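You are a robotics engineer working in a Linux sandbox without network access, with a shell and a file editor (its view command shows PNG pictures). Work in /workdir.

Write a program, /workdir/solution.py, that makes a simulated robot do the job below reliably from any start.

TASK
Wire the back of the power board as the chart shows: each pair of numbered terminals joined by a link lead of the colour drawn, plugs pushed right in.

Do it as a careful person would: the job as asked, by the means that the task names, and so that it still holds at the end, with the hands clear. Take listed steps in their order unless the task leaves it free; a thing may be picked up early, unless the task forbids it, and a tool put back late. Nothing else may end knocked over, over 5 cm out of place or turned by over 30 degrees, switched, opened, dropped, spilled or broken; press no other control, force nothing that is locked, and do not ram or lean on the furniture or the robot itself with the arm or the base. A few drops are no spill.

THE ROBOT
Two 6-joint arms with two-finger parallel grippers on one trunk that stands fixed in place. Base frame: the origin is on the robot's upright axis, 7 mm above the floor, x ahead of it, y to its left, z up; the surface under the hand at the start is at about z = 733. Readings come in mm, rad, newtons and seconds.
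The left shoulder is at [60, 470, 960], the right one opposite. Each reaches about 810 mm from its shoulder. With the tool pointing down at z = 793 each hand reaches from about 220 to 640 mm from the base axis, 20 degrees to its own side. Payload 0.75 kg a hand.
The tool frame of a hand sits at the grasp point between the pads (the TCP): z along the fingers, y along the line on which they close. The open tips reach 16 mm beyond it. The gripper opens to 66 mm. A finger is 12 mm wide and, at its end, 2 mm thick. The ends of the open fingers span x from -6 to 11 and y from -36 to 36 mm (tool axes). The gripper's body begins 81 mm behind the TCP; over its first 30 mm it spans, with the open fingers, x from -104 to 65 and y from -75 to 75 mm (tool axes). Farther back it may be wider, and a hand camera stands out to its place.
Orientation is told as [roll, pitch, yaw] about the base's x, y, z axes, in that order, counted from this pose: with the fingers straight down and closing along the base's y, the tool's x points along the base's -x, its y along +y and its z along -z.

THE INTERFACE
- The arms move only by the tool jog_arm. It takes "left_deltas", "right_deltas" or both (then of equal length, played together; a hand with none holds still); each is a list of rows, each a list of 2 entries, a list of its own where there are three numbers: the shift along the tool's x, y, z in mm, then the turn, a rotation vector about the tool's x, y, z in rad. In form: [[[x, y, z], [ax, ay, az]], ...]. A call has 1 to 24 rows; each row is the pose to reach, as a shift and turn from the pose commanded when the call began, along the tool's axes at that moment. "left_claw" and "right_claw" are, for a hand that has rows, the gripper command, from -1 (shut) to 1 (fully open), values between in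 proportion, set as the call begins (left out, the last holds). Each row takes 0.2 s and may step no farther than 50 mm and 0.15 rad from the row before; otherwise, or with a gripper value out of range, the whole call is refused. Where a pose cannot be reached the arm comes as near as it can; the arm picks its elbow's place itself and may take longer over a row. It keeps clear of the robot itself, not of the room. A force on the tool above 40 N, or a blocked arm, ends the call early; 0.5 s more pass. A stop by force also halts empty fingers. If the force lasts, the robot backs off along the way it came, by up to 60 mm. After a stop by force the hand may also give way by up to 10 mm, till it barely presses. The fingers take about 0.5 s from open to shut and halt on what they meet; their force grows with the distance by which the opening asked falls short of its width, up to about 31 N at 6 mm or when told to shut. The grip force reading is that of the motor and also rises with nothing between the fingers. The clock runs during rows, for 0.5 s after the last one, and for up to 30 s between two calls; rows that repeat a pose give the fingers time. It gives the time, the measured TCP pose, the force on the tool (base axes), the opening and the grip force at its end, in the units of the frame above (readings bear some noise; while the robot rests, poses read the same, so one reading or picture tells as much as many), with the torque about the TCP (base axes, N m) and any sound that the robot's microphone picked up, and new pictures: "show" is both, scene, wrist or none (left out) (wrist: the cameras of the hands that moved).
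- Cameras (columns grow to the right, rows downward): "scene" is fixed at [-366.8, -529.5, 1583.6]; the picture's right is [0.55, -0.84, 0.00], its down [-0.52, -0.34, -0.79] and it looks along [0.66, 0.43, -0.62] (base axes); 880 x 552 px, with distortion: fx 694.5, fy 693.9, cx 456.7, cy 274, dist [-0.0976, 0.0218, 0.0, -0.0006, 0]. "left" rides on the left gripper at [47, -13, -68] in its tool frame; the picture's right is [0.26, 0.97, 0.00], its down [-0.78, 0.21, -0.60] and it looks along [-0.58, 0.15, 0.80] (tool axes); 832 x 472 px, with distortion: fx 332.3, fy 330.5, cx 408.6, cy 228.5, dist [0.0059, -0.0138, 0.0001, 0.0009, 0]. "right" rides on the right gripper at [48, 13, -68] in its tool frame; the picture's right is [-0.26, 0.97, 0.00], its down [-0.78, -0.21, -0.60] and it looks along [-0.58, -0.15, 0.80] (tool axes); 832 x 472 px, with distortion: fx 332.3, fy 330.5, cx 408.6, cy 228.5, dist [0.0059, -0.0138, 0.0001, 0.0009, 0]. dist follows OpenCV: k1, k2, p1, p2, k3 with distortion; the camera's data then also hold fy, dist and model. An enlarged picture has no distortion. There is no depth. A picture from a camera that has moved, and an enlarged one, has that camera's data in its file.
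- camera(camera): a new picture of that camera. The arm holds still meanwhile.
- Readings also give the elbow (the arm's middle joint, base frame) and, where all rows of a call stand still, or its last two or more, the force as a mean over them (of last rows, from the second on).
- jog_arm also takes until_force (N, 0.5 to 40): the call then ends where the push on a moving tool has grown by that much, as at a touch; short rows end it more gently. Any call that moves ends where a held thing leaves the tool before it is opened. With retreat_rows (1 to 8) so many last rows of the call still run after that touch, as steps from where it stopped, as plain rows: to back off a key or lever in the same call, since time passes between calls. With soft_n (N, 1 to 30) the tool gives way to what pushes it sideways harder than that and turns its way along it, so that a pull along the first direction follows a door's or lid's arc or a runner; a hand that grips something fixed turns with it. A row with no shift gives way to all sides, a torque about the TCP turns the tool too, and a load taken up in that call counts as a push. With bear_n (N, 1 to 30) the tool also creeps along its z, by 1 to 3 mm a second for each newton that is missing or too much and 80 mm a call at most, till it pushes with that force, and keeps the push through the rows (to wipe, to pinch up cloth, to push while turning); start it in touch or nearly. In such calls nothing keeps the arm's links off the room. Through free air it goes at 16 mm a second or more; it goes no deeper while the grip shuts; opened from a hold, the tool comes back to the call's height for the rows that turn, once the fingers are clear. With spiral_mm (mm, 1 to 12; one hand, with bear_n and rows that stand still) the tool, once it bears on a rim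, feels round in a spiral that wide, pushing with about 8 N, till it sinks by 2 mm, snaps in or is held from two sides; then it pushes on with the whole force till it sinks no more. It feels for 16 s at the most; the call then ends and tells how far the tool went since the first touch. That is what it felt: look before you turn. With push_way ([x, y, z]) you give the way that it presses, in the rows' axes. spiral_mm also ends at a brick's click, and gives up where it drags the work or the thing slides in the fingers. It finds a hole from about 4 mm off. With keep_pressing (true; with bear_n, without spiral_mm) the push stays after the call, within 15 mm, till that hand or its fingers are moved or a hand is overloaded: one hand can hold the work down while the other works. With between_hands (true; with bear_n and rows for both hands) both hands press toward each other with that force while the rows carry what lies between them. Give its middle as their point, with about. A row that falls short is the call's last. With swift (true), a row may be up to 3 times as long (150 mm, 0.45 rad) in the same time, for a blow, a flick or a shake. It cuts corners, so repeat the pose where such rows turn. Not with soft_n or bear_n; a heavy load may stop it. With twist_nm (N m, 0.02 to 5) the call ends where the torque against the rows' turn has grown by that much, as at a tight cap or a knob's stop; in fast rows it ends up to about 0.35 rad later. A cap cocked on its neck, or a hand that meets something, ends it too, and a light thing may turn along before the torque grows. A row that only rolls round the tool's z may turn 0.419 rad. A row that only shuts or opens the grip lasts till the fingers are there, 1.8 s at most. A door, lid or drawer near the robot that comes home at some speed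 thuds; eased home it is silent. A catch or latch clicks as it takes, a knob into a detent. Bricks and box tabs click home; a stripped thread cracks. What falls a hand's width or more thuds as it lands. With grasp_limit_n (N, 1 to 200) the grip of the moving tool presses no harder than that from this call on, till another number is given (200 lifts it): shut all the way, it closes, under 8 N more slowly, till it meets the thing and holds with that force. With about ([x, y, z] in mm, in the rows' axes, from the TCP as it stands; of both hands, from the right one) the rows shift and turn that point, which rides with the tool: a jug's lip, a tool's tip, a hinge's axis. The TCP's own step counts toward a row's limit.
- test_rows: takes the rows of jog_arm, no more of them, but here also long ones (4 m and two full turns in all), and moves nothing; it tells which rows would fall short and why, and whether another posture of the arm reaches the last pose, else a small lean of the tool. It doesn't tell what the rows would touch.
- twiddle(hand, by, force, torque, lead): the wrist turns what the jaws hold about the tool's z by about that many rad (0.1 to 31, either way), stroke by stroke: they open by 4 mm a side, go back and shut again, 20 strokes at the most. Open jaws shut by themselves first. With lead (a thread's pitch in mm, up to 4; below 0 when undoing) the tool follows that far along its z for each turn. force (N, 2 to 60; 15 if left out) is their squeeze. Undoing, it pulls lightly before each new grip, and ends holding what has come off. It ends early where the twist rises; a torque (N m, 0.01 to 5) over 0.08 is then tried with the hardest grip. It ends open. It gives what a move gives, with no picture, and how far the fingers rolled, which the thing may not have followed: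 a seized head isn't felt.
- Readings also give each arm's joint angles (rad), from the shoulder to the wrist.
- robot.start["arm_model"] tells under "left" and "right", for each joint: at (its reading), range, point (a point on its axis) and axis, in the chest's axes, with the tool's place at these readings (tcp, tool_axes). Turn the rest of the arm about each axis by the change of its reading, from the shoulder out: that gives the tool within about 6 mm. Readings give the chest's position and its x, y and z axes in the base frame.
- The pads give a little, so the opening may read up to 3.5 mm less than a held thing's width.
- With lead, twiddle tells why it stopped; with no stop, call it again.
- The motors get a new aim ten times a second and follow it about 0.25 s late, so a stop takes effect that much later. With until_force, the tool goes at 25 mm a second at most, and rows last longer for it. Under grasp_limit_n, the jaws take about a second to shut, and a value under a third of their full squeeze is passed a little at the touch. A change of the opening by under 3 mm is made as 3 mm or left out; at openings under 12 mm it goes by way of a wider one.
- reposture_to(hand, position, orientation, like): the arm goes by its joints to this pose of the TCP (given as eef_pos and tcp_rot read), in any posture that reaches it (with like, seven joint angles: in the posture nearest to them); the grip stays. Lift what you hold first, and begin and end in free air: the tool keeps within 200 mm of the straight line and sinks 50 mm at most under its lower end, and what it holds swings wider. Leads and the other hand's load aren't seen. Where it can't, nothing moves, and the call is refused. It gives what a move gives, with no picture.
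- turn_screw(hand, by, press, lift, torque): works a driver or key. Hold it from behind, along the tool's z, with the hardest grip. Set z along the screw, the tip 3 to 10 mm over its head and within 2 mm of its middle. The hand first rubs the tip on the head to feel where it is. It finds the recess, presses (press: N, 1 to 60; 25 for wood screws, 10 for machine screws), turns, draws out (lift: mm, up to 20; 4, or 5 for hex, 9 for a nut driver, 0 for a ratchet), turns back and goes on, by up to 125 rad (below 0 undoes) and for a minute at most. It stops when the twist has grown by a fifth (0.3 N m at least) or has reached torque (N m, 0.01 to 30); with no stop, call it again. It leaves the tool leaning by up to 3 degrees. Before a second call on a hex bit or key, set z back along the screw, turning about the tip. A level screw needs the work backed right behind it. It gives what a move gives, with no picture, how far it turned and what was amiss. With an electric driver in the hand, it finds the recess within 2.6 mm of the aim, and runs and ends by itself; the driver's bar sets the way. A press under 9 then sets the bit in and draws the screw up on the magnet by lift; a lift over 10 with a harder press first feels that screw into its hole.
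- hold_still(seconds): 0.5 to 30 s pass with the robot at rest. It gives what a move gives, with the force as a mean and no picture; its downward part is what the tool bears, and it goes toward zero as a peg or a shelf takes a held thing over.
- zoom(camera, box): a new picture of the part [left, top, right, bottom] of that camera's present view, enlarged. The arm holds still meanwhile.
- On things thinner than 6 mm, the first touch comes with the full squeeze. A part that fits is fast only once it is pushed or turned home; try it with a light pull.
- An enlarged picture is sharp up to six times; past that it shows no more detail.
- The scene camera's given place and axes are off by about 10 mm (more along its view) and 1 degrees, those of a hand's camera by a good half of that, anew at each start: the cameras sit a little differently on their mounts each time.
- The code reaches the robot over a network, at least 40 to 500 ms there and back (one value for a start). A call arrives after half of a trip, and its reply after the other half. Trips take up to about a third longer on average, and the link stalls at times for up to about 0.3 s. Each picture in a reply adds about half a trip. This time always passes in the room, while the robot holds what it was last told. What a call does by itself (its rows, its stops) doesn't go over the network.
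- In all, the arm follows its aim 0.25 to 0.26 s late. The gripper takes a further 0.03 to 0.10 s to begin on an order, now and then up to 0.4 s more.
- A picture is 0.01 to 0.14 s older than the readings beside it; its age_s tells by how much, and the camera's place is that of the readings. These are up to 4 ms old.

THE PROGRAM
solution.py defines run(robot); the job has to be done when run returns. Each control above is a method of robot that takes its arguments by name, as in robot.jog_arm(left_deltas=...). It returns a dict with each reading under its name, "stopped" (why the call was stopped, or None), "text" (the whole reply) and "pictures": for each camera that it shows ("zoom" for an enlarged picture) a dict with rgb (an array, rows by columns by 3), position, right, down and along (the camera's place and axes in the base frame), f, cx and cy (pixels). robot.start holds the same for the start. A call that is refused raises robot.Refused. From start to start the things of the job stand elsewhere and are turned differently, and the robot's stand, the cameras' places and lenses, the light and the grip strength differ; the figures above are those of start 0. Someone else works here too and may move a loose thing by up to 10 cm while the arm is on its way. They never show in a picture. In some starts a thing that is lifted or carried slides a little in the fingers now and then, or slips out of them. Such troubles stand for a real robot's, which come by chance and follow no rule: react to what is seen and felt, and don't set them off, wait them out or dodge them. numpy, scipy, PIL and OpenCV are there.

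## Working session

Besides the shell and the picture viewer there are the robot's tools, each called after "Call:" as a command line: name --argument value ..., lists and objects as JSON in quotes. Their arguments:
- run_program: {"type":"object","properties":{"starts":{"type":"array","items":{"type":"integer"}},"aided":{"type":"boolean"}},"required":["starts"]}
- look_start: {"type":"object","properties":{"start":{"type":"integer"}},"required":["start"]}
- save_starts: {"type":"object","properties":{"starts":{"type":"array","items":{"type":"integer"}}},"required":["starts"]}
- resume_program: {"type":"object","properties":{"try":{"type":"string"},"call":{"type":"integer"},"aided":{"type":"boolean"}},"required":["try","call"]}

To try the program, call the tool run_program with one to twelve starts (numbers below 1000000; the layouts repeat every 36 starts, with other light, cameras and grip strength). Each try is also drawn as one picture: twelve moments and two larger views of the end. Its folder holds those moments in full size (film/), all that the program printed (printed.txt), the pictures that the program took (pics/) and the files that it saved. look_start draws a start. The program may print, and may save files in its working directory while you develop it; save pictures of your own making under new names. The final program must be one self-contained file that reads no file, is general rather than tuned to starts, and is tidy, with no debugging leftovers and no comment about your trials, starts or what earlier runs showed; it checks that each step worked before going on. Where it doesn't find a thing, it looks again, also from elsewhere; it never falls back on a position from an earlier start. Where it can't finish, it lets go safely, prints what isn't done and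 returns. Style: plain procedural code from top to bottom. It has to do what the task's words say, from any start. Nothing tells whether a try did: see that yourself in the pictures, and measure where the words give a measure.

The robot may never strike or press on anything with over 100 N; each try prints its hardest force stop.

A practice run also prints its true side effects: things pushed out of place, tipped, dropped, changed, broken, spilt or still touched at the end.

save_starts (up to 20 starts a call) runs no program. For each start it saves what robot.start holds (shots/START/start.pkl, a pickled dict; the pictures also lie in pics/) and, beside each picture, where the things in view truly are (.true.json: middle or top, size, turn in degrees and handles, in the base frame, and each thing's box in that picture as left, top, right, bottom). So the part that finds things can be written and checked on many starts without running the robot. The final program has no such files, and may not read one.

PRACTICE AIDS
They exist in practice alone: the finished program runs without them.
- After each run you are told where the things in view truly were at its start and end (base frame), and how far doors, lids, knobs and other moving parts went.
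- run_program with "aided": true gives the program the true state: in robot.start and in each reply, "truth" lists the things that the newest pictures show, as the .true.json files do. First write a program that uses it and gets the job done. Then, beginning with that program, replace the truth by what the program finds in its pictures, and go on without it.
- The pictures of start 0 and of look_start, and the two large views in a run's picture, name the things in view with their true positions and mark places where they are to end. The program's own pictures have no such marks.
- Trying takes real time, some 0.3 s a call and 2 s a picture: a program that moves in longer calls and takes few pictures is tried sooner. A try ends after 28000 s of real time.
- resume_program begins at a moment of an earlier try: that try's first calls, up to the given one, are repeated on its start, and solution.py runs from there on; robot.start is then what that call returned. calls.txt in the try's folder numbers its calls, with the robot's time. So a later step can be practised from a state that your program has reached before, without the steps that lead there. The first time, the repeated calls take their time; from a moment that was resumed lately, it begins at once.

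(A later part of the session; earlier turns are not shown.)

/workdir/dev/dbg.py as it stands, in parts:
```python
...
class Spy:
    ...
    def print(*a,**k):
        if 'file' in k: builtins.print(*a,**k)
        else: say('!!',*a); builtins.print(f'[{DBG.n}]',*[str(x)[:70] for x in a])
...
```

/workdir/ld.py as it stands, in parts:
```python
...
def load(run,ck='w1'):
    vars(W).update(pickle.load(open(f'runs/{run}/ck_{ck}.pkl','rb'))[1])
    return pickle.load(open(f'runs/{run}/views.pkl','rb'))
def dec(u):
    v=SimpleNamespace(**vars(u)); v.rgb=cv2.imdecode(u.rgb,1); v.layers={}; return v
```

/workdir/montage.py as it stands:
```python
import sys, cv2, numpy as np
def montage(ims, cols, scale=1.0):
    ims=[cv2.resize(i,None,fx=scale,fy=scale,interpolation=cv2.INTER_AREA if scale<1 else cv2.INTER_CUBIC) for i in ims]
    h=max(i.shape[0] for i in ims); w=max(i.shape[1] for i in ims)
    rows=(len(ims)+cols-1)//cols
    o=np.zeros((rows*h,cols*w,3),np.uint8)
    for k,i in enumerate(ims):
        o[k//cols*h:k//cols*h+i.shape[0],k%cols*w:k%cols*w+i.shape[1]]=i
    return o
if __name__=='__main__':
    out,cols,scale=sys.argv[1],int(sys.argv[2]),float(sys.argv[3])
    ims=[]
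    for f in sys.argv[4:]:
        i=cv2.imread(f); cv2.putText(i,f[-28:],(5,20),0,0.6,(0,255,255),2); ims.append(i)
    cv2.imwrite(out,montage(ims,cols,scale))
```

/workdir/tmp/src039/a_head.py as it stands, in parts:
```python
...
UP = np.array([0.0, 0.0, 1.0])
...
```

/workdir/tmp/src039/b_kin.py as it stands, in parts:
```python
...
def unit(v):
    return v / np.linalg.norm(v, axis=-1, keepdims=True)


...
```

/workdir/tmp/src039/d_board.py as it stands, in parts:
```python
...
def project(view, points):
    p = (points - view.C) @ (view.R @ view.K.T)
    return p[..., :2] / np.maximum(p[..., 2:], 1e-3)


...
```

```bash
cd /workdir && cat src/g_pick.py; cat dev/dbg.py dev/full.py dev/e19.py build.py ed.py ld.py
```

```text
# ---------------------------------------------------------------- finding and picking up plugs

def look_at(hand, point, reach):
    """An enlarged picture of what lies within reach of a point."""
    own = SimpleNamespace(K=W.lens[hand])
    own.C, own.R = camera_pose(hand, *pose(hand))
    half = np.clip(own.K[0, 0] * reach / ((point - own.C) @ own.R[:, 2]), 40, 200)
    size = half * np.array(W.frame) / W.frame[1]
    centre = np.clip(project(own, point), size, W.frame - size)
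    return look(hand, np.r_[centre - size, centre + size])


def survey(hand, spot):
    """A picture from above a spot."""
    spot = np.r_[spot[:2], min(ground(spot), level(MAT)) + RADIUS]
    camera = camera_pose(hand, np.zeros(3), np.eye(3))[0]
    take_turn(hand)
    travel(hand, *reach_out(hand, spot, camera + 270 * unit(FINGERTIP - camera), -0.25), level(90), width=66)
    view = look(hand)
    view.spot = spot
    return view


def is_fitted(plug):
    """Whether a sighting is of a plug that already stands in a socket."""
    sight = unit(middle(plug) - plug.view.C)
    return any(np.linalg.norm(np.cross(socket_at(n) + BODY / 2 * UP - plug.view.C, sight)) < 9
               for n, colour in W.fitted.items() if colour == plug.colour)


def recognise(views, guess):
    """The loose plug that enlarged pictures show near a guess, or None."""
    guesses = [other for other in find_plugs(views[-1], guess.colour, middle(guess), 45) if not is_fitted(other)]
    guesses.sort(key=lambda other: np.linalg.norm(middle(other) - middle(guess)) / 40 - other.score)
    best = None
    for other in guesses[:1] + [guess] + guesses[1:2]:
        plug = resting_plug(views, other)
        if plug.score > (best.score if best else 0.22) and not is_fitted(plug):
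            best = plug
        if best and best.score > SURE:
            break
    return best


def loose_plugs(view, colour, count, doubt):
    """Plugs in a survey picture, confirmed in enlarged ones till so many are sure; `doubt` rates their places."""
    def promise(guess):
        x, y, _ = to_board(middle(guess))
        shadowed = colour == "black" and abs(x) < 75 and abs(y - 7) < 175
        return guess.score - 0.2 * shadowed - (x < TABLE_EDGE) - doubt(middle(guess))

    guesses = [guess for guess in find_plugs(view, colour, view.spot, 250)
               if promise(guess) > 0.2 and ground(guess.base) < level(1) and not is_fitted(guess)]
    plugs = []
    for guess in sorted(guesses, key=promise, reverse=True)[:7]:
        plug = recognise([look_at(view.hand, middle(guess), 42)], guess)
        if plug and doubt(middle(plug)) < 1 and all(off_plug(other, middle(plug)) > 6 for other in plugs):
            plugs.append(plug)
        if sum(plug.score > SURE for plug in plugs) == count:
            break
    return plugs


def clutter(plug):
    """Points, a millimetre apart, of the cords and other plugs that lie near a plug."""
    view, corner = plug.view, middle(plug) - [45, 45, 0]
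    covered = np.zeros((90, 90), bool)
    for colour in COLOURS:
        top = np.nan_to_num(top_view(view, corner, covered.shape, 1.0, tint(view, colour)))
        covered |= (cv2.morphologyEx(top, cv2.MORPH_TOPHAT, disc(31)) > 0.3) & (top > 0.55)
    points = corner + np.argwhere(covered.T[..., None])
    own = plug.base + W.board[4] * np.linspace(-BODY - TAIL, 0, 25)[:, None] * plug.axis
    own = on_level(view, project(view, own), corner[2])
    return points[np.linalg.norm(points[:, None] - own, axis=2).min(1) > RADIUS + 1]


def plan_grasp(hand, plug):
    """The best way to take a plug: by the rear of its body, from above, with the pin toward the camera."""
    yaw, dip = np.arctan2(-plug.axis[1], -plug.axis[0]), np.arcsin(-plug.axis[2])
    floor = max(min(middle(plug)[2], level(MAT + 2)) - 1, middle(plug)[2] - 7, ground(middle(plug)) + 1)
    fixed, loose = obstacles(middle(plug), floor), clutter(plug)
    ways = sorted((abs(tilt) + 2 * abs(skew) + 3 * abs(roll) + 3 * (flip or tilt - dip > 0.2), flip, skew, tilt, roll)
                  for flip in (0, 1) for skew in (0, -0.3, 0.3, -0.6, 0.6) for roll in (0, -0.17, 0.17)
                  for tilt in (0, -0.15, 0.08, 0.16, -0.3, 0.3, -0.45, 0.45, 0.6, 0.75))
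    best = SimpleNamespace(cost=20.0)
    for effort, flip, skew, tilt, roll in ways:
        R = attitude(yaw + np.pi * flip + skew, tilt, roll)
        for along, dislike in ((-17, 0), (-13, 0.3), (-20, 0.4), (-9, 1.5), (-4, 3.2), (8, 3.5)):
            point = plug.base + W.board[4] * along * plug.axis
            if effort + dislike >= best.cost or not reaches(hand, point - R @ GRIP, R):
                continue
            for room, offset, risk in ((20, 0, 0), (18, 2, 0.3), (18, -2, 0.3), (14, 0, 0.5)):
                p, width = point - R @ (GRIP + [0, offset, 0]), room + 18 * abs(R[:, 1] @ plug.axis)
                x, y, _ = ((loose - p) @ R).T
                caught = np.sum((x > -5) & (x < 11) & (np.abs(y) < width / 2 + 3))
                cost = effort + dislike + risk + min(caught / 12, 6) + max(2 - clearance(fixed, p, R, width), 0) * 3
                if cost < best.cost:
                    best = SimpleNamespace(cost=cost, p=p, R=R, width=width,
                                           fit_to_use=not flip and tilt - dip <= 0.2 and along < -5)
    return best


def inspect(hand, plug, grasp):
    """A plug's pose from two pictures taken close by, the second from above the grasp."""
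    p, R = lifted(hand, grasp.p - 55 * grasp.R[:, 2], grasp.R, level(20))
    fixed = obstacles(p, level(-10))
    aside = max((lifted(hand, p + 42 * side * R[:, 1], R, p[2] + 20)[0] for side in (1, -1)),
                key=lambda at: clearance(fixed, at, R, 40) + 300 * min(joint_margin(hand, inverse(hand, at, R)), 0.05))
    travel(hand, aside, R, level(80), width=grasp.width + 14)
    first = look_at(hand, middle(plug), 42)
    move(hand, p, R)
    plug = recognise([first, look_at(hand, middle(plug), 42)], plug)
    if plug is None:
        raise Trouble("a plug was not where it had been seen")
    return plug


def pick(hand, plug):
    """Take hold of a plug; tells whether it is held so that it can be swivelled."""
    take_turn(hand)
    grasp = plan_grasp(hand, plug)
    for _ in range(3):
        if grasp.cost >= 20:
            raise Trouble("a %s plug lies where it cannot be taken" % plug.colour)
        plug = inspect(hand, plug, grasp)
        before, grasp = grasp, plan_grasp(hand, plug)
        if grasp.cost < 20 and np.linalg.norm(grasp.p - before.p) < 25 and np.sum(grasp.R * before.R) > 2.75:
            break
    else:
        raise Trouble("a plug's place stayed unclear")
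    move(hand, grasp.p - 16 * grasp.R[:, 2], grasp.R, step=15, width=grasp.width, grasp_limit_n=200)
    settle(hand, grasp.p - 15 * grasp.R[:, 2], grasp.R, 1.4, 2)
    lying = (grasp.p + grasp.R @ FINGERTIP)[2] < ground(middle(plug)) + 2.5
    for depth in (-1, 1, 3, 5) if lying else (-1, 1):
        move(hand, grasp.p - depth * UP, grasp.R, step=4, push=0 * UP)
        if (pose(hand)[0] - grasp.p)[2] + depth > 2.2 or pressing(hand) > 9:
            break
    relax(hand)
    grip(hand, 0)
    check_hold(hand)
    move(hand, *lifted(hand, *pose(hand), grasp.p[2] + 45), step=12)
    check_hold(hand)
    return grasp.fit_to_use and 7.2 < opening(hand) / W.board[4] < 9.6


def check_hold(hand):
    if opening(hand) < 1.2:
        raise Trouble("the %s hand lost its plug" % hand)


def see_held(hand, colour):
    check_hold(hand)
    p, R = pose(hand)
    return held_plug(look_at(hand, p + R @ (GRIP + [12, 0, 10]), 28), colour)


def lane_spot(hand, y, x=-125.0):
    """The place on the mat in front of the board, nearest to a y on the board, that a hand reaches from above."""
    while distance(hand, from_board([x, y, MAT])) > 570 and y * SIDE[hand] < 300:
        y += 10 * SIDE[hand]
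    return from_board([x, y, MAT + RADIUS])


def trail_down(hand, spot, toward):
    """Lift a whole short lead and lower it so that its other plug comes to lie at a spot."""
    way, hanging = unit((toward - spot) * [1, 1, 0]), GRIP - [45, 0, 0]
    p, R = reach_out(hand, spot - 25 * way + 280 * W.board[4] * UP, hanging)
    travel(hand, p, R, p[2])
    check_hold(hand)
    for ahead, height in ((-25, 240), (10, 205), (30, 150)):
        move(hand, *reach_out(hand, spot + ahead * way + height * W.board[4] * UP, hanging), step=10)
        check_hold(hand)


def put_down(hand, spot):
    """Lay the held plug on the mat, holding it so loosely that it can turn when its pin touches."""
    p, R = reach_out(hand, spot + 4 * UP, GRIP)
    travel(hand, p + 42 * UP + 20 * R[:, 0] * [1, 1, 0], R, level(70))
    check_hold(hand)
    grip(hand, 0, 7)
    move(hand, p, R, step=6, push=0 * UP)
    grip(hand, 24)
    move(hand, *lifted(hand, *pose(hand), level(20)), step=15)


# ---------------------------------------------------------------- development only
import pickle, base64, zlib, time, traceback
np.set_printoptions(suppress=True, linewidth=170, precision=2)
LOG=[]; DBG=SimpleNamespace(n=0,truth=[],scene=None)
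class Spy:
    def __init__(s,r): s.r=r; s.start=r.start; s.Refused=r.Refused; DBG.truth=r.start.get('truth') or []
    def __getattr__(s,name):
        def f(**kw):
            if DBG.n>1750: raise TimeoutError('call cap')
            out=getattr(s.r,name)(**kw); DBG.n+=1
            if out.get('truth'): DBG.truth=out['truth']
            LOG.append((DBG.n,name,kw,{k:v for k,v in out.items() if k!='pictures'}))
            return out
        return f
def checkpoint(name):
    st={k:v for k,v in vars(W).items() if k not in('robot',)}
    st['reading']={k:v for k,v in W.reading.items() if k not in('pictures','truth')}
    pickle.dump((DBG.n,st),open(f'ck_{name}.pkl','wb')); say('ck',name)
def restore(robot):
    DBG.n,st=pickle.loads(zlib.decompress(base64.b64decode(STATE))); vars(W).update(st); W.robot=Spy(robot)
    if 'left_eef_pos' in robot.start: W.reading=robot.start
    if not hasattr(W,'aim'): W.aim={}; W.strain={}; forget_aim('left'); forget_aim('right')
def dump(): pickle.dump(LOG,open('log.pkl','wb'))
def tplugs(colour=''): return [t for t in DBG.truth if colour+' link plug' in t['name']]
def near(hand):
    p,R=pose(hand); t=min(tplugs(),key=lambda t:np.linalg.norm(t['centre']-p))
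    return f"plug{t['centre']} y{t.get('yaw')} t{t.get('tilt')} intool{np.round(R.T@(np.array(t['centre'])-p),1)}"
def stt(h):
    r=W.reading; return f"p{np.round(pose(h)[0],1)} F{r[h+'_wrist_force']} w{r[h+'_gripper_width']} s{np.round(W.strain[h]*1000).astype(int)}"
def szoom(P,half=60):
    if DBG.scene is None: DBG.scene=as_view(W.robot.camera(camera='scene')['pictures']['scene'])
    u=project(DBG.scene,np.array(P,float))
    r=W.robot.zoom(camera='scene',box=[int(v) for v in (max(0,u[0]-half*1.75),max(0,u[1]-half),min(880,u[0]+half*1.75),min(552,u[1]+half))]); savepic((r['pictures']['zoom']['rgb']*1.4).clip(0,255).astype(np.uint8),'scene')
def aimbox(hand,P,half):
    C,R=camera_pose(hand,*pose(hand)); u=project(SimpleNamespace(C=C,R=R,K=W.lens[hand]),np.array(P,float))
    w=half*832/472; x=np.clip(u[0],w,832-w); y=np.clip(u[1],half,472-half)
    return look(hand,(x-w,y-half,x+w,y+half))
rad=np.radians
def watch(hand,P,az,el,dist,go=True):
    """put a camera so that it sees P from about azimuth az, elevation el"""
    best=None; rng=np.random.default_rng(0)
    for k in range(6000):
        s=rng.uniform()**2; a,e,d=az+s*rng.uniform(-1,1),el+s*rng.uniform(-.1,.4),dist+s*rng.uniform(0,200)
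        cost=abs(a-az)+abs(e-el)+(d-dist)/400
        if best is not None and cost>best[0]: continue
        R=attitude(a+rng.uniform(-.6,.6),rng.uniform(-.3,1.3),rng.uniform(-.3,.3)); C=P-d*(heading(a)*np.cos(e)-UP*np.sin(e))
        c0,A=camera_pose(hand,np.zeros(3),R); p=C-c0; x,y,z=A.T@(P-C)
        if z<=0 or abs(x/z)>.6 or not -.55<y/z<-.15 or p[2]<W.top+45: continue
        body=p+np.array([[65,0,-81],[65,0,-200],[0,0,-270]])@R.T
        if (body[:,2]<np.where(body[:,0]<220,870,810)).any(): continue
        q=inverse(hand,p,R)
        if joint_margin(hand,q)>0.05: best=(cost,q,(a,e,d))
    if best is None: print('no watch pose'); return
    print('watch',np.array(best[2]))
    if go: swing(hand,best[1],width=66)
def lean_of(hand):
    """in-hand angle of the nearest plug from truth"""
    p,R=pose(hand); t=min(tplugs(),key=lambda t:np.linalg.norm(t['centre']-p)); a,b=rad(t.get('yaw',0)-90),rad(t['tilt'])
    c=[R.T@(s*heading(a)*np.sin(b)-UP*np.cos(b)) for s in(1,-1)]; c+=[-x for x in c]; d=min([x for x in c if x[0]+x[2]>0],key=lambda d:abs(d[1]))
    return 'inhand %.0f/%.0f'%(np.degrees(np.arctan2(d[0],d[2])),np.degrees(d[1]))

def drawplug(im,v,pl,col=(255,255,0),txt=None):
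    s=W.board[4]; sight=unit(pl.base-v.C); ac=unit(np.cross(pl.axis,sight)); al=np.cross(sight,ac)*abs(pl.axis@sight)
    half=[(PIN,.4,1),(PIN,1.1,0),(PIN-2,1.75,0),(0,1.75,4.6),(0,3.6,3.5),(0,5,0),(-BODY,5,0),(-BODY,3.6,-3.5),(-BODY-TAIL,2.6,0)]
    P=pl.base+s*np.array(half+[(a,-b,c) for a,b,c in half[::-1]])@np.array([pl.axis,ac,al]); u=project(v,P)
    cv2.polylines(im,[np.round(u.clip(-9e3,9e3)*16).astype(np.int32)],True,col,1,cv2.LINE_AA,4)
    cv2.putText(im,txt if txt is not None else '%.2f'%pl.score,tuple(int(x) for x in u[0].clip(-9e3,9e3)+[14,0]),0,.5,col,1,cv2.LINE_AA)

DBG.k=0; DBG.views=[]; DBG.verbose=False
def keep(kind,v,**kw):
    u=SimpleNamespace(**{k:x for k,x in vars(v).items() if k!='layers'}); u.rgb=cv2.imencode('.jpg',v.rgb,[1,97,cv2.IMWRITE_JPEG_SAMPLING_FACTOR,0x111111])[1]; u.board=W.board.copy()
    DBG.views.append((v.hand,kind,u,DBG.truth,kw))
def savepic(im,name):
    DBG.k+=1; cv2.putText(im,f'{DBG.n} {name}',(5,22),0,.7,(255,255,0),2); cv2.imwrite(f'd{DBG.n:04d}_{name}.jpg',im[...,::-1])
def truth_held(hand,colour):
    p,R=pose(hand); ts=tplugs(colour)
    if not ts: return ''
    t=min(ts,key=lambda t:np.linalg.norm(t['centre']-p)); return f"truth{t['centre']} y{t.get('yaw')} t{t.get('tilt')}" if np.linalg.norm(t['centre']-p)<60 else ''
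def wrap(name,after=None,before=None):
    if name not in globals(): return
    f=globals()[name]
    def g(*a,**k):
        if before: before(*a,**k)
        r=f(*a,**k)
        if after: after(r,*a,**k)
        return r
    globals()[name]=g
def say(*a): print(f'[{DBG.n}]',*a,file=open('say.txt','a'))
def tnear(P,colour):
    ts=tplugs(colour)
    if not ts: return ''
    t=min(ts,key=lambda t:np.linalg.norm(t['centre']-P)); return 'truth d%s t%s'%(np.round(t['centre']-P).astype(int).tolist(),t.get('tilt')) if np.linalg.norm(t['centre']-P)<40 else ''
def _loose(r,v,colour,*a):
    if not DBG.searching: return
    im=v.rgb.copy()
    for p in r: drawplug(im,v,p,(0,255,255))
    savepic(im,'survey'); keep('survey',v,colour=colour,n=DBG.n); say('survey',v.hand,colour,to_board(v.spot).round(),[(to_board(p.base)[:2].round().astype(int).tolist(),round(float(p.score),2)) for p in r])
DBG.searching=False
def _recognise(r,views,guess):
    kind='inspect' if len(views)>1 else 'confirm'; ims=[]
    for v in views:
        im=v.rgb.copy(); dot=project(v,middle(guess)).clip(-9e3,9e3).astype(int); cv2.circle(im,tuple(dot),4,(255,0,255),-1)
        if r is not None: drawcont(im,v,r.base,r.axis)
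        ims.append(cv2.resize(im,(832,472)) if len(views)==1 else cv2.resize(im,(832,472))[:,208:624]); keep(kind,v,colour=guess.colour,n=DBG.n,base=guess.base,axis=guess.axis)
    savepic(np.hstack(ims),kind+('_no' if r is None else ''))
    if r is None: say(kind,'NONE',guess.colour,to_board(middle(guess)).round(),'%.2f'%guess.score)
    else: say(kind,r.colour,to_board(r.base),r.axis,'s%d'%(100*r.score),'t%.0f'%np.degrees(np.arccos(-r.axis[2])),'moved',r.base-guess.base,tnear(r.base-11*r.axis,r.colour))
def _held(r,v,colour,*a):
    hand=v.hand; p,R=v.tool; im=v.rgb.copy(); drawcont(im,v,p+R@r.base,R@r.axis); savepic(im,'held'); keep('held',v,colour=colour,n=DBG.n)
    a=R@r.axis; say('held angle %.0f y %.1f out %.1f tip'%(np.degrees(r.angle),np.degrees(r.axis[1]),(r.base-GRIP)@r.axis),r.tip,'s%d'%(100*r.score),'w',opening(hand),'world y%.0f t%.0f'%(np.degrees(np.arctan2(a[1],a[0]))-90,np.degrees(np.arccos(-a[2]))),truth_held(hand,colour))
def _follow(r,hand,path,push=None,**k):
    if r: say('STOPPED',r)
    if DBG.verbose: p,R=pose(hand); g,A=forward(hand,path[-1]); say('   at',to_board(p+R@[10,0,35])*W.board[4],'miss',p-g+(R-A)@[10,0,35],'push',push,'F',W.reading[hand+'_wrist_force'],'w',opening(hand))
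def verbose(on): return lambda *a,**k: setattr(DBG,'verbose',on)
def _seat(r,h,n,hole,gap,cord):
    DBG.verbose=False; v=look_at(h,hole+10*UP,36); savepic(v.rgb.copy(),'seated'); keep('seated',v,hole=hole,n=DBG.n,number=n,fitted=dict(W.fitted))
    ts=[t for t in tplugs() if np.linalg.norm((t['centre']-hole)[:2])<14]; say('SEATED',n,n in W.home,'cord',cord,[(t['centre'],t.get('tilt')) for t in ts])
def _press(r,h,R,hole,gap,sway): say('PRESS %s gap %.2f lean %.2f w %.2f d %.0f F %.1f was %.1f'%(h,r,-R[2,0],opening(h)/W.board[4],distance(h,hole),pressing(h),gap))
def final_truth():
    out={}
    for h,ns in (('left',range(1,9)),('right',range(9,15))):
        survey(h,from_board([-70,80*SIDE[h],0]))
        for n in ns:
            v=look_at(h,socket_at(n)+15*UP,20); keep('end',v,number=n,n=DBG.n); c=[l[0] for l in LINKS if n in l[1:]][0]
            ts=[t for t in tplugs(c) if np.linalg.norm((t['centre']-socket_at(n))[:2])<14]
            out[n]=ts[0]['centre'][2] if ts else None
    zs=[z for z in out.values() if z]; m=np.median(zs) if zs else 0
    print('END z',m,'odd',{n:z and z-m for n,z in out.items() if z is None or abs(z-m)>1})
def overview(h):
    v=survey(h,from_board([-45,40*SIDE[h],0])); savepic(v.rgb.copy(),'board')
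def hooks():
    global print
    import builtins
    def print(*a,**k):
        if 'file' in k: builtins.print(*a,**k)
        else: say('!!',*a); builtins.print(f'[{DBG.n}]',*[str(x)[:70] for x in a])
    wrap('look',lambda r,*a:setattr(DBG,'last',r)); wrap('loose_plugs',_loose); wrap('recognise',_recognise); wrap('held_plug',_held); wrap('follow',_follow)
    wrap('search',lambda r,l:(setattr(DBG,'searching',False),say('chosen',to_board(r[0].base).round(),r[1])),lambda l:setattr(DBG,'searching',True))
    wrap('plan_grasp',lambda r,h,p,*a:say('   plan',h,'%.2f'%r.cost,getattr(r,'width',None),getattr(r,'fit_to_use',None)))
    wrap('pick',lambda r,h,*a:say('picked',r,'w',opening(h)))
    wrap('ring_near',lambda r,v,n:say('ring',n,None if r is None else r-socket_at(n)))
    wrap('press',_press); wrap('rise',lambda r,*a:r or print('SNAG')); wrap('back_out',lambda r,h,*a:say('back',(r[0]+r[1]@FINGERTIP-pose(h)[0]-pose(h)[1]@FINGERTIP).round(),np.arccos(-pose(h)[1][2,2]).round(2),np.arccos(-r[1][2,2]).round(2))); wrap('check_place',lambda r,h:keep('place',DBG.last,n=DBG.n)); wrap('rake',lambda r,h,R,hole,w:print('rake',r)); wrap('revisit',None,lambda h,n:print('revisit',n)); wrap('standing_plug',_standing); wrap('pick',verbose(False),verbose(True)); wrap('insert',verbose(False),verbose(True)); wrap('seat',_seat,verbose(True)); wrap('let_go',None,lambda *a:(setattr(DBG,'verbose',False),setattr(DBG,'searching',False),savepic(look(min(HANDS,key=lambda h:-np.linalg.norm(pose(h)[0]-parking(h)))).rgb.copy(),'trouble')))
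    wrap('swivel',verbose(False),lambda h,held,a,*k:(say('swivel to %.0f'%np.degrees(a),k),setattr(DBG,'verbose',True)))
    wrap('fit_plug',None,lambda l,n:say('=== FIT',l.colour,n,l.hand)); wrap('stage',None,lambda *a:say('stage'))
    wrap('take_stock',lambda r:say('stock',{k:to_board(p)[:,:2].round().astype(int).tolist() for k,p in W.stock.items()}))
    DBG.wired=0
    def _wire(r,l):
        DBG.wired+=1
        if DBG.wired<=7: overview(min(HANDS,key=lambda h:abs(pose(h)[0][1]))); checkpoint('w%d'%DBG.wired)
    wrap('wire',_wire); wrap('check_board',lambda r:savepic(DBG.last.rgb.copy(),'final'))
def finish(): pickle.dump(DBG.views,open('views.pkl','wb'))
def drawcont(im,v,base,axis,col=(0,255,255)):
    a,b,w=contour(v,base[None],axis[None])
    for s,e,k in zip(a[0],b[0],w[0]):
        if k>0.2: cv2.line(im,tuple(np.round(s.clip(-9e3,9e3)*16).astype(int)),tuple(np.round(e.clip(-9e3,9e3)*16).astype(int)),col,1,cv2.LINE_AA,4)
def _standing(r,v,c,n):
    im=v.rgb.copy(); keep('standing',v,number=n,n=DBG.n)
    if r: drawcont(im,v,r.base,r.axis)
    savepic(im,'standing'); say('standing',n,r and '%.2f gap %.1f'%(r.score,(r.base-socket_at(n))[2]))
_run=run
def run(robot):
    hooks()
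    try:
        _run(Spy(robot))
        if DBG.truth: final_truth()
    except Exception: traceback.print_exc(file=__import__('sys').stdout)
    finish()
def run(robot):
    restore(robot); hooks(); DBG.n=178; h='left'
    for k in HANDS: forget_aim(k)
    P=socket_at(4)+70*UP
    watch('right',P,rad(100),rad(15),230); grip(h,16); p,R=pose(h)
    for k in range(6): move(h,p+(k%2)*2*UP,R)
    DBG.verbose=True
    def pic(*a): savepic((aimbox('right',P,130).rgb*1.5).clip(0,255).astype(np.uint8)[::-1,::-1].copy(),'a')
    wrap('rise',lambda r,*a:(print('rise',r),pic()),pic)
    wrap('back_out',lambda r,*a:print('back',r[0]+r[1]@FINGERTIP-p-R@FINGERTIP,np.arccos(-R[2,2]).round(2),np.arccos(-r[1][2,2]).round(2),inverse(h,*r)))
    try: withdraw(h)
    except Trouble as t: print(t)
FARS=((0,35),(0,70),(0.5,70),(-0.5,70))
import sys,glob,pickle,zlib,base64
# build.py [driver [checkpoint]]
src=''.join(open(f).read() for f in sorted(glob.glob('src/*.py')))
if len(sys.argv)>1:
    src+=open('dev/dbg.py').read()
    if len(sys.argv)>2:
        f=glob.glob(sys.argv[2])[0]; b=open(f,'rb').read(); print(f,'call',pickle.loads(b)[0])
        src+='STATE=%r\n'%base64.b64encode(zlib.compress(b))
    src+=open('dev/'+sys.argv[1]+'.py').read()
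open('solution.py','w').write(src.rstrip()+'\n')
compile(src,'solution.py','exec')
def sub(f,a,b):
    f='src/'+f+'.py' if '/' not in f else f
    s=open(f).read(); assert s.count(a)==1,(f,a,s.count(a)); open(f,'w').write(s.replace(a,b))
def func(f,name,new):
    f='src/'+f+'.py'; s=open(f).read(); i=s.index('def %s('%name); j=s.find('\n\n\n',i); j=len(s) if j<0 else j
    open(f,'w').write(s[:i]+new.strip('\n')+s[j:])
import glob,pickle,re,sys,os
exec(''.join(open(f).read() for f in sorted(glob.glob('src/*.py'))))
np.set_printoptions(suppress=True, linewidth=170, precision=1)
def load(run,ck='w1'):
    vars(W).update(pickle.load(open(f'runs/{run}/ck_{ck}.pkl','rb'))[1])
    return pickle.load(open(f'runs/{run}/views.pkl','rb'))
def dec(u):
    v=SimpleNamespace(**vars(u)); v.rgb=cv2.imdecode(u.rgb,1); v.layers={}; return v
```

```bash
cd /workdir && cat t54.py t55.py hov.py mm.py; ls runs | tail -30; grep -h "SEATED" runs/039_*/say.txt | grep False
```

```text
exec(open('ld.py').read())
from montage import montage
ims=[]
for run in sys.argv[3:]:
    for e in load(run):
        if e[1] not in sys.argv[1].split(','): continue
        v=dec(e[2]); n=e[4]['number']; hole=e[4].get('hole',socket_at(n)); s=unit(hole-v.C); a=unit(np.cross(s,UP)); u=np.cross(a,s)
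        y,x=np.mgrid[16:-10:-.2,-13:13:.2][...,None]; im=cv2.remap(v.rgb,project(v,hole+x*a+y*u).astype(np.float32),None,1)[...,::-1]
        im=(im*(220/np.percentile(im,90))).clip(0,255).astype(np.uint8); cv2.putText(im,'%s:%d'%(run[9:],n),(2,126),0,.45,(255,0,0),1); ims.append(im)
cv2.imwrite('tmp/m.png',montage(ims,int(sys.argv[2]),1)); print(len(ims))
exec(open('ld.py').read())
DEBUG=1; rows=[]
for run in [d[5:] for d in sorted(glob.glob('runs/03[49]_*')) if not re.search(r'034_start(7|1|20)$',d)]:
    for e in load(run):
        if e[1]!='seated': continue
        v=dec(e[2]); n=e[4]['number']; c=[l[0] for l in LINKS if n in l[1:]][0]
        k,s,m=looks_flush(v,c,e[4]['hole']); rows.append((np.median(s) if k>=6 else -1,run,n,c,k,np.round(100*np.percentile(s,[15,85])) if k else 0,m))
rows.sort(key=lambda r:-r[0])
for r in rows[:16]: print('%.2f'%r[0],*r[1:])
print(len(rows),'unknown',[(r[1][4:],r[2]) for r in rows if r[0]<0]); print(np.percentile([r[0]*100 for r in rows if r[0]>=0],[10,50,90,95]), np.std([r[6] for r in rows],0), np.mean([r[6] for r in rows],0))
import sys,glob,re,cv2
from montage import montage
# hov.py runglob socket cols scale : the picture at hover over a socket
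ims=[]
for d in sorted(glob.glob('runs/'+sys.argv[1])):
    if re.search(r'034_start(7|1|20)$',d): continue
    for l in open(d+'/say.txt'):
        m=re.match(r'\[(\d+)\] ring (\d+) ',l)
        if m and m[2]==sys.argv[2]:
            f=glob.glob(d+'/d%04d_held.jpg'%int(m[1]))
            if f:
                im=cv2.resize(cv2.imread(f[0]),(832,474))[:,116:716].copy(); cv2.putText(im,d[5:],(5,460),0,1,(0,255,255),2); ims.append(im); break
cv2.imwrite('tmp/m.png',montage(ims,int(sys.argv[3]),float(sys.argv[4]))); print(len(ims))
import sys,glob,cv2
from montage import montage
# mm.py cols scale run_start:call[,call..] ...
fs=[]
for a in sys.argv[3:]:
    r,cs=a.split(':'); r,s=r.split('_')
    for c in cs.split(','):
        lo,hi=(c.split('-')*2)[:2]
        fs+=[f for f in sorted(glob.glob(f'runs/{int(r):03d}_start{s}/d*.jpg')) if int(lo)<=int(f.split('/')[-1][1:5])<=int(hi)]
cv2.imwrite('tmp/m.png',montage([cv2.resize(cv2.imread(f),(832,474)) for f in fs],int(sys.argv[1]),float(sys.argv[2]))); print(len(fs))
032_start2
033_start2
034_start0
034_start1
034_start10
034_start12
034_start2
034_start20
034_start26
034_start29
034_start31
034_start35
034_start4
034_start7
035_start20
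036_start20
037_start20
038_start20
039_start1
039_start11
039_start13
039_start14
039_start15
039_start20
039_start3
039_start5
039_start6
039_start7
039_start8
039_start9
[857] SEATED 12 False cord None [([523.0, 6.0, 792.0], 0)]
[1243] SEATED 13 False cord [-0.22  0.97  0.  ] [([570.0, -27.0, 792.0], 1)]
[965] SEATED 14 False cord [ 0. -1.  0.] [([465.0, -158.0, 804.0], 0)]
[351] SEATED 9 False cord [0.1  0.99 0.  ] [([425.0, -150.0, 793.0], 2)]
[627] SEATED 6 False cord [-0.28  0.96  0.  ] []
[1283] SEATED 13 False cord None [([459.0, -192.0, 805.0], 0)]
[405] SEATED 9 False cord [-0.94  0.33  0.  ] [([450.0, -25.0, 808.0], 0)]
[1008] SEATED 14 False cord [-0.1  1.   0. ] [([415.0, -120.0, 810.0], 2)]
[1115] SEATED 13 False cord None [([521.0, -162.0, 811.0], 1)]
```

```bash
cd /workdir && grep "SEATED" runs/03[49]_*/say.txt | grep False | cut -c1-90; cat > t56.py <<'E'
exec(open('ld.py').read())
from montage import montage
ims=[]
for a in sys.argv[1:]:
    run,n=a.split(':'); n=int(n); E=load(run)
    i=[k for k,e in enumerate(E) if e[1]=='seated' and e[4]['number']==n][0]
    j=max(k for k in range(i) if E[k][1]=='held'); hole=E[i][4]['hole']
    for e in (E[j],E[i]):
        v=dec(e[2]); s=unit(hole-v.C); a=unit(np.cross(s,UP)); u=np.cross(a,s)
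        y,x=np.mgrid[28:-20:-.18,-27:27:.18][...,None]; im=cv2.remap(v.rgb,project(v,hole+x*a+y*u).astype(np.float32),None,1)[...,::-1]
        im=(im*(220/np.percentile(im,90))).clip(0,255).astype(np.uint8); cv2.putText(im,'%s:%d el%.0f'%(run[9:],n,np.degrees(np.arcsin(-s[2]))),(2,256),0,.5,(255,0,0),1); ims.append(im)
cv2.imwrite('tmp/m.png',montage(ims,4,1)); print(len(ims))
E
python3 t56.py 039_start20:9 039_start6:6 039_start6:10 039_start8:14 039_start13:13 039_start15:14
```

```text
runs/039_start1/say.txt:[857] SEATED 12 False cord None [([523.0, 6.0, 792.0], 0)]
runs/039_start1/say.txt:[1243] SEATED 13 False cord [-0.22  0.97  0.  ] [([570.0, -27.0, 7
runs/039_start15/say.txt:[965] SEATED 14 False cord [ 0. -1.  0.] [([465.0, -158.0, 804.0]
runs/039_start20/say.txt:[351] SEATED 9 False cord [0.1  0.99 0.  ] [([425.0, -150.0, 793.
runs/039_start6/say.txt:[627] SEATED 6 False cord [-0.28  0.96  0.  ] []
runs/039_start6/say.txt:[1283] SEATED 13 False cord None [([459.0, -192.0, 805.0], 0)]
runs/039_start8/say.txt:[405] SEATED 9 False cord [-0.94  0.33  0.  ] [([450.0, -25.0, 808
runs/039_start8/say.txt:[1008] SEATED 14 False cord [-0.1  1.   0. ] [([415.0, -120.0, 810
runs/039_start9/say.txt:[1115] SEATED 13 False cord None [([521.0, -162.0, 811.0], 1)]Traceback (most recent call last):
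  File "/workdir/t56.py", line 6, in <module>
    i=[k for k,e in enumerate(E) if e[1]=='seated' and e[4]['number']==n][0]
      ~~~~~~~~~~~~~~~~~~~~~~~~~~~~~~~~~~~~~~~~~~~~~~~~~~~~~~~~~~~~~~~~~~~^^^
IndexError: list index out of range
```

View /workdir/tmp/m.png

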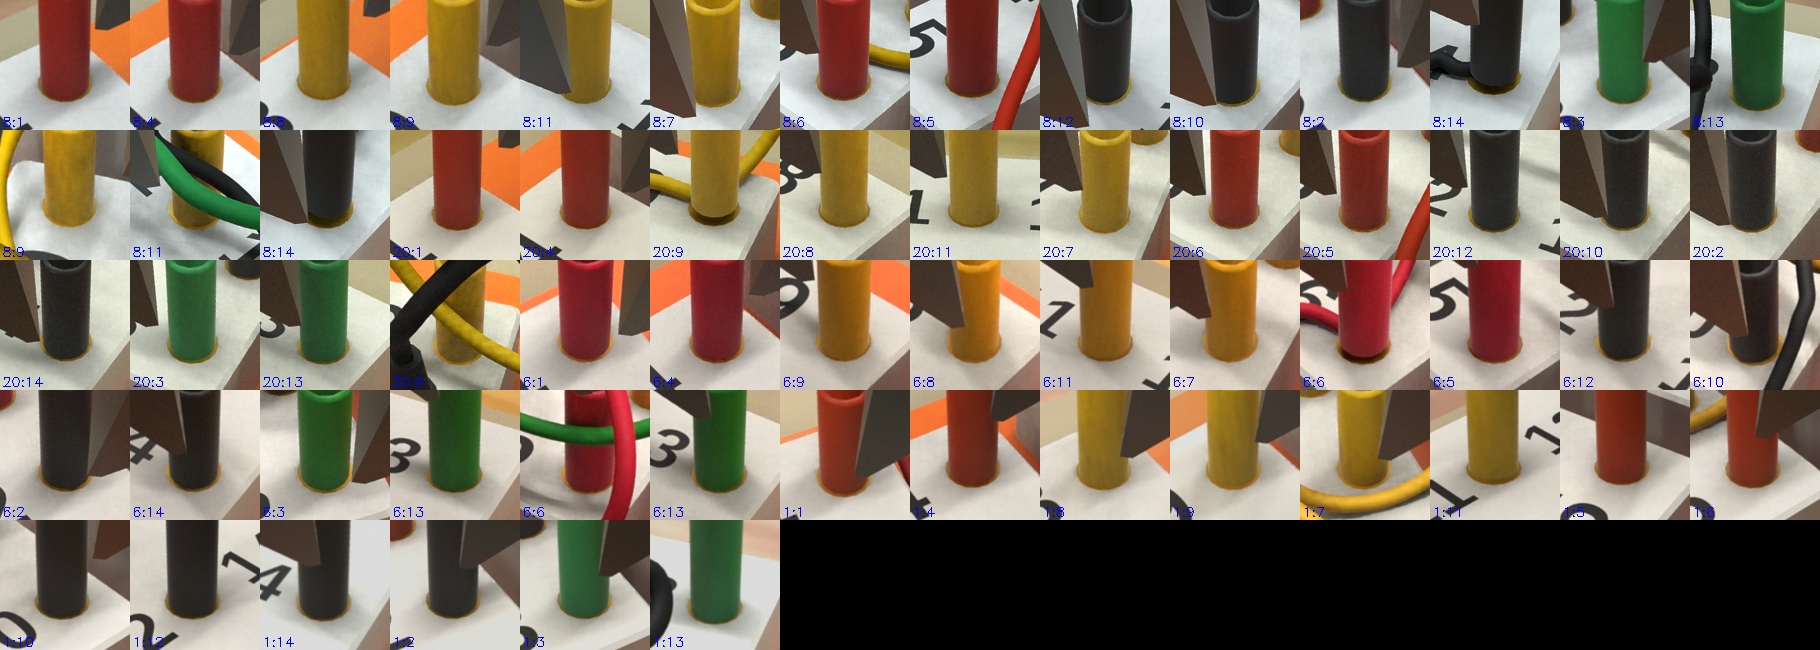

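```bash
cd /workdir && python3 t56.py 039_start20:9 039_start6:6 039_start6:10 039_start8:14 039_start1:13 039_start15:14; grep -n "ring 13" -B3 -A60 runs/039_start13/say.txt | grep -v "   at" | cut -c1-150 | head -30
```

```text
12
940-[994] held angle 18 y 0.8 out 16.9 tip [10.18  0.13 40.69] s32 w 8.2 world y-260 t2 truth[497.0, -104.0, 831.0] y-62.0 t1
941:[994] ring 13 [0.36 0.11 0.  ]
961-[1015] PRESS right gap 2.54 lean 0.28 w 6.36 d 567 F 5.0 was 4.6
973-[1028] PRESS right gap 2.42 lean 0.28 w 6.36 d 567 F 3.8 was 2.5
978-[1034] !! rake True
989-[1046] PRESS right gap 2.92 lean 0.28 w 6.36 d 567 F 3.2 was 2.5
992-[1051] !! Socket 13: stopped in row 5 (right hand): the held thing left the tool; the commanded pose is now the measured one
993-[1054] back [-20. -30.   0.] 0.29 0.29
994-[1063] !! revisit 13
995-[1066] standing 13 0.28 gap -0.4
--
1100-[1308] ring 2 None
1101-[1308] ring 14 None
1102-[1308] ring 3 None
1103:[1308] ring 13 None
1104-[1312] ring 1 None
1105-[1312] ring 4 None
1106-[1312] ring 8 [0.41 0.85 0.  ]
1107-[1312] ring 9 None
1108-[1312] ring 11 None
1109-[1312] ring 7 None
1110-[1312] ring 5 None
1111-[1312] ring 6 None
1112-[1312] ring 12 None
1113-[1312] ring 10 None
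1114-[1312] ring 2 None
1115-[1312] ring 14 None
1116-[1312] ring 3 None
1117:[1312] ring 13 None
1118-[1312] !! revisit 13
```

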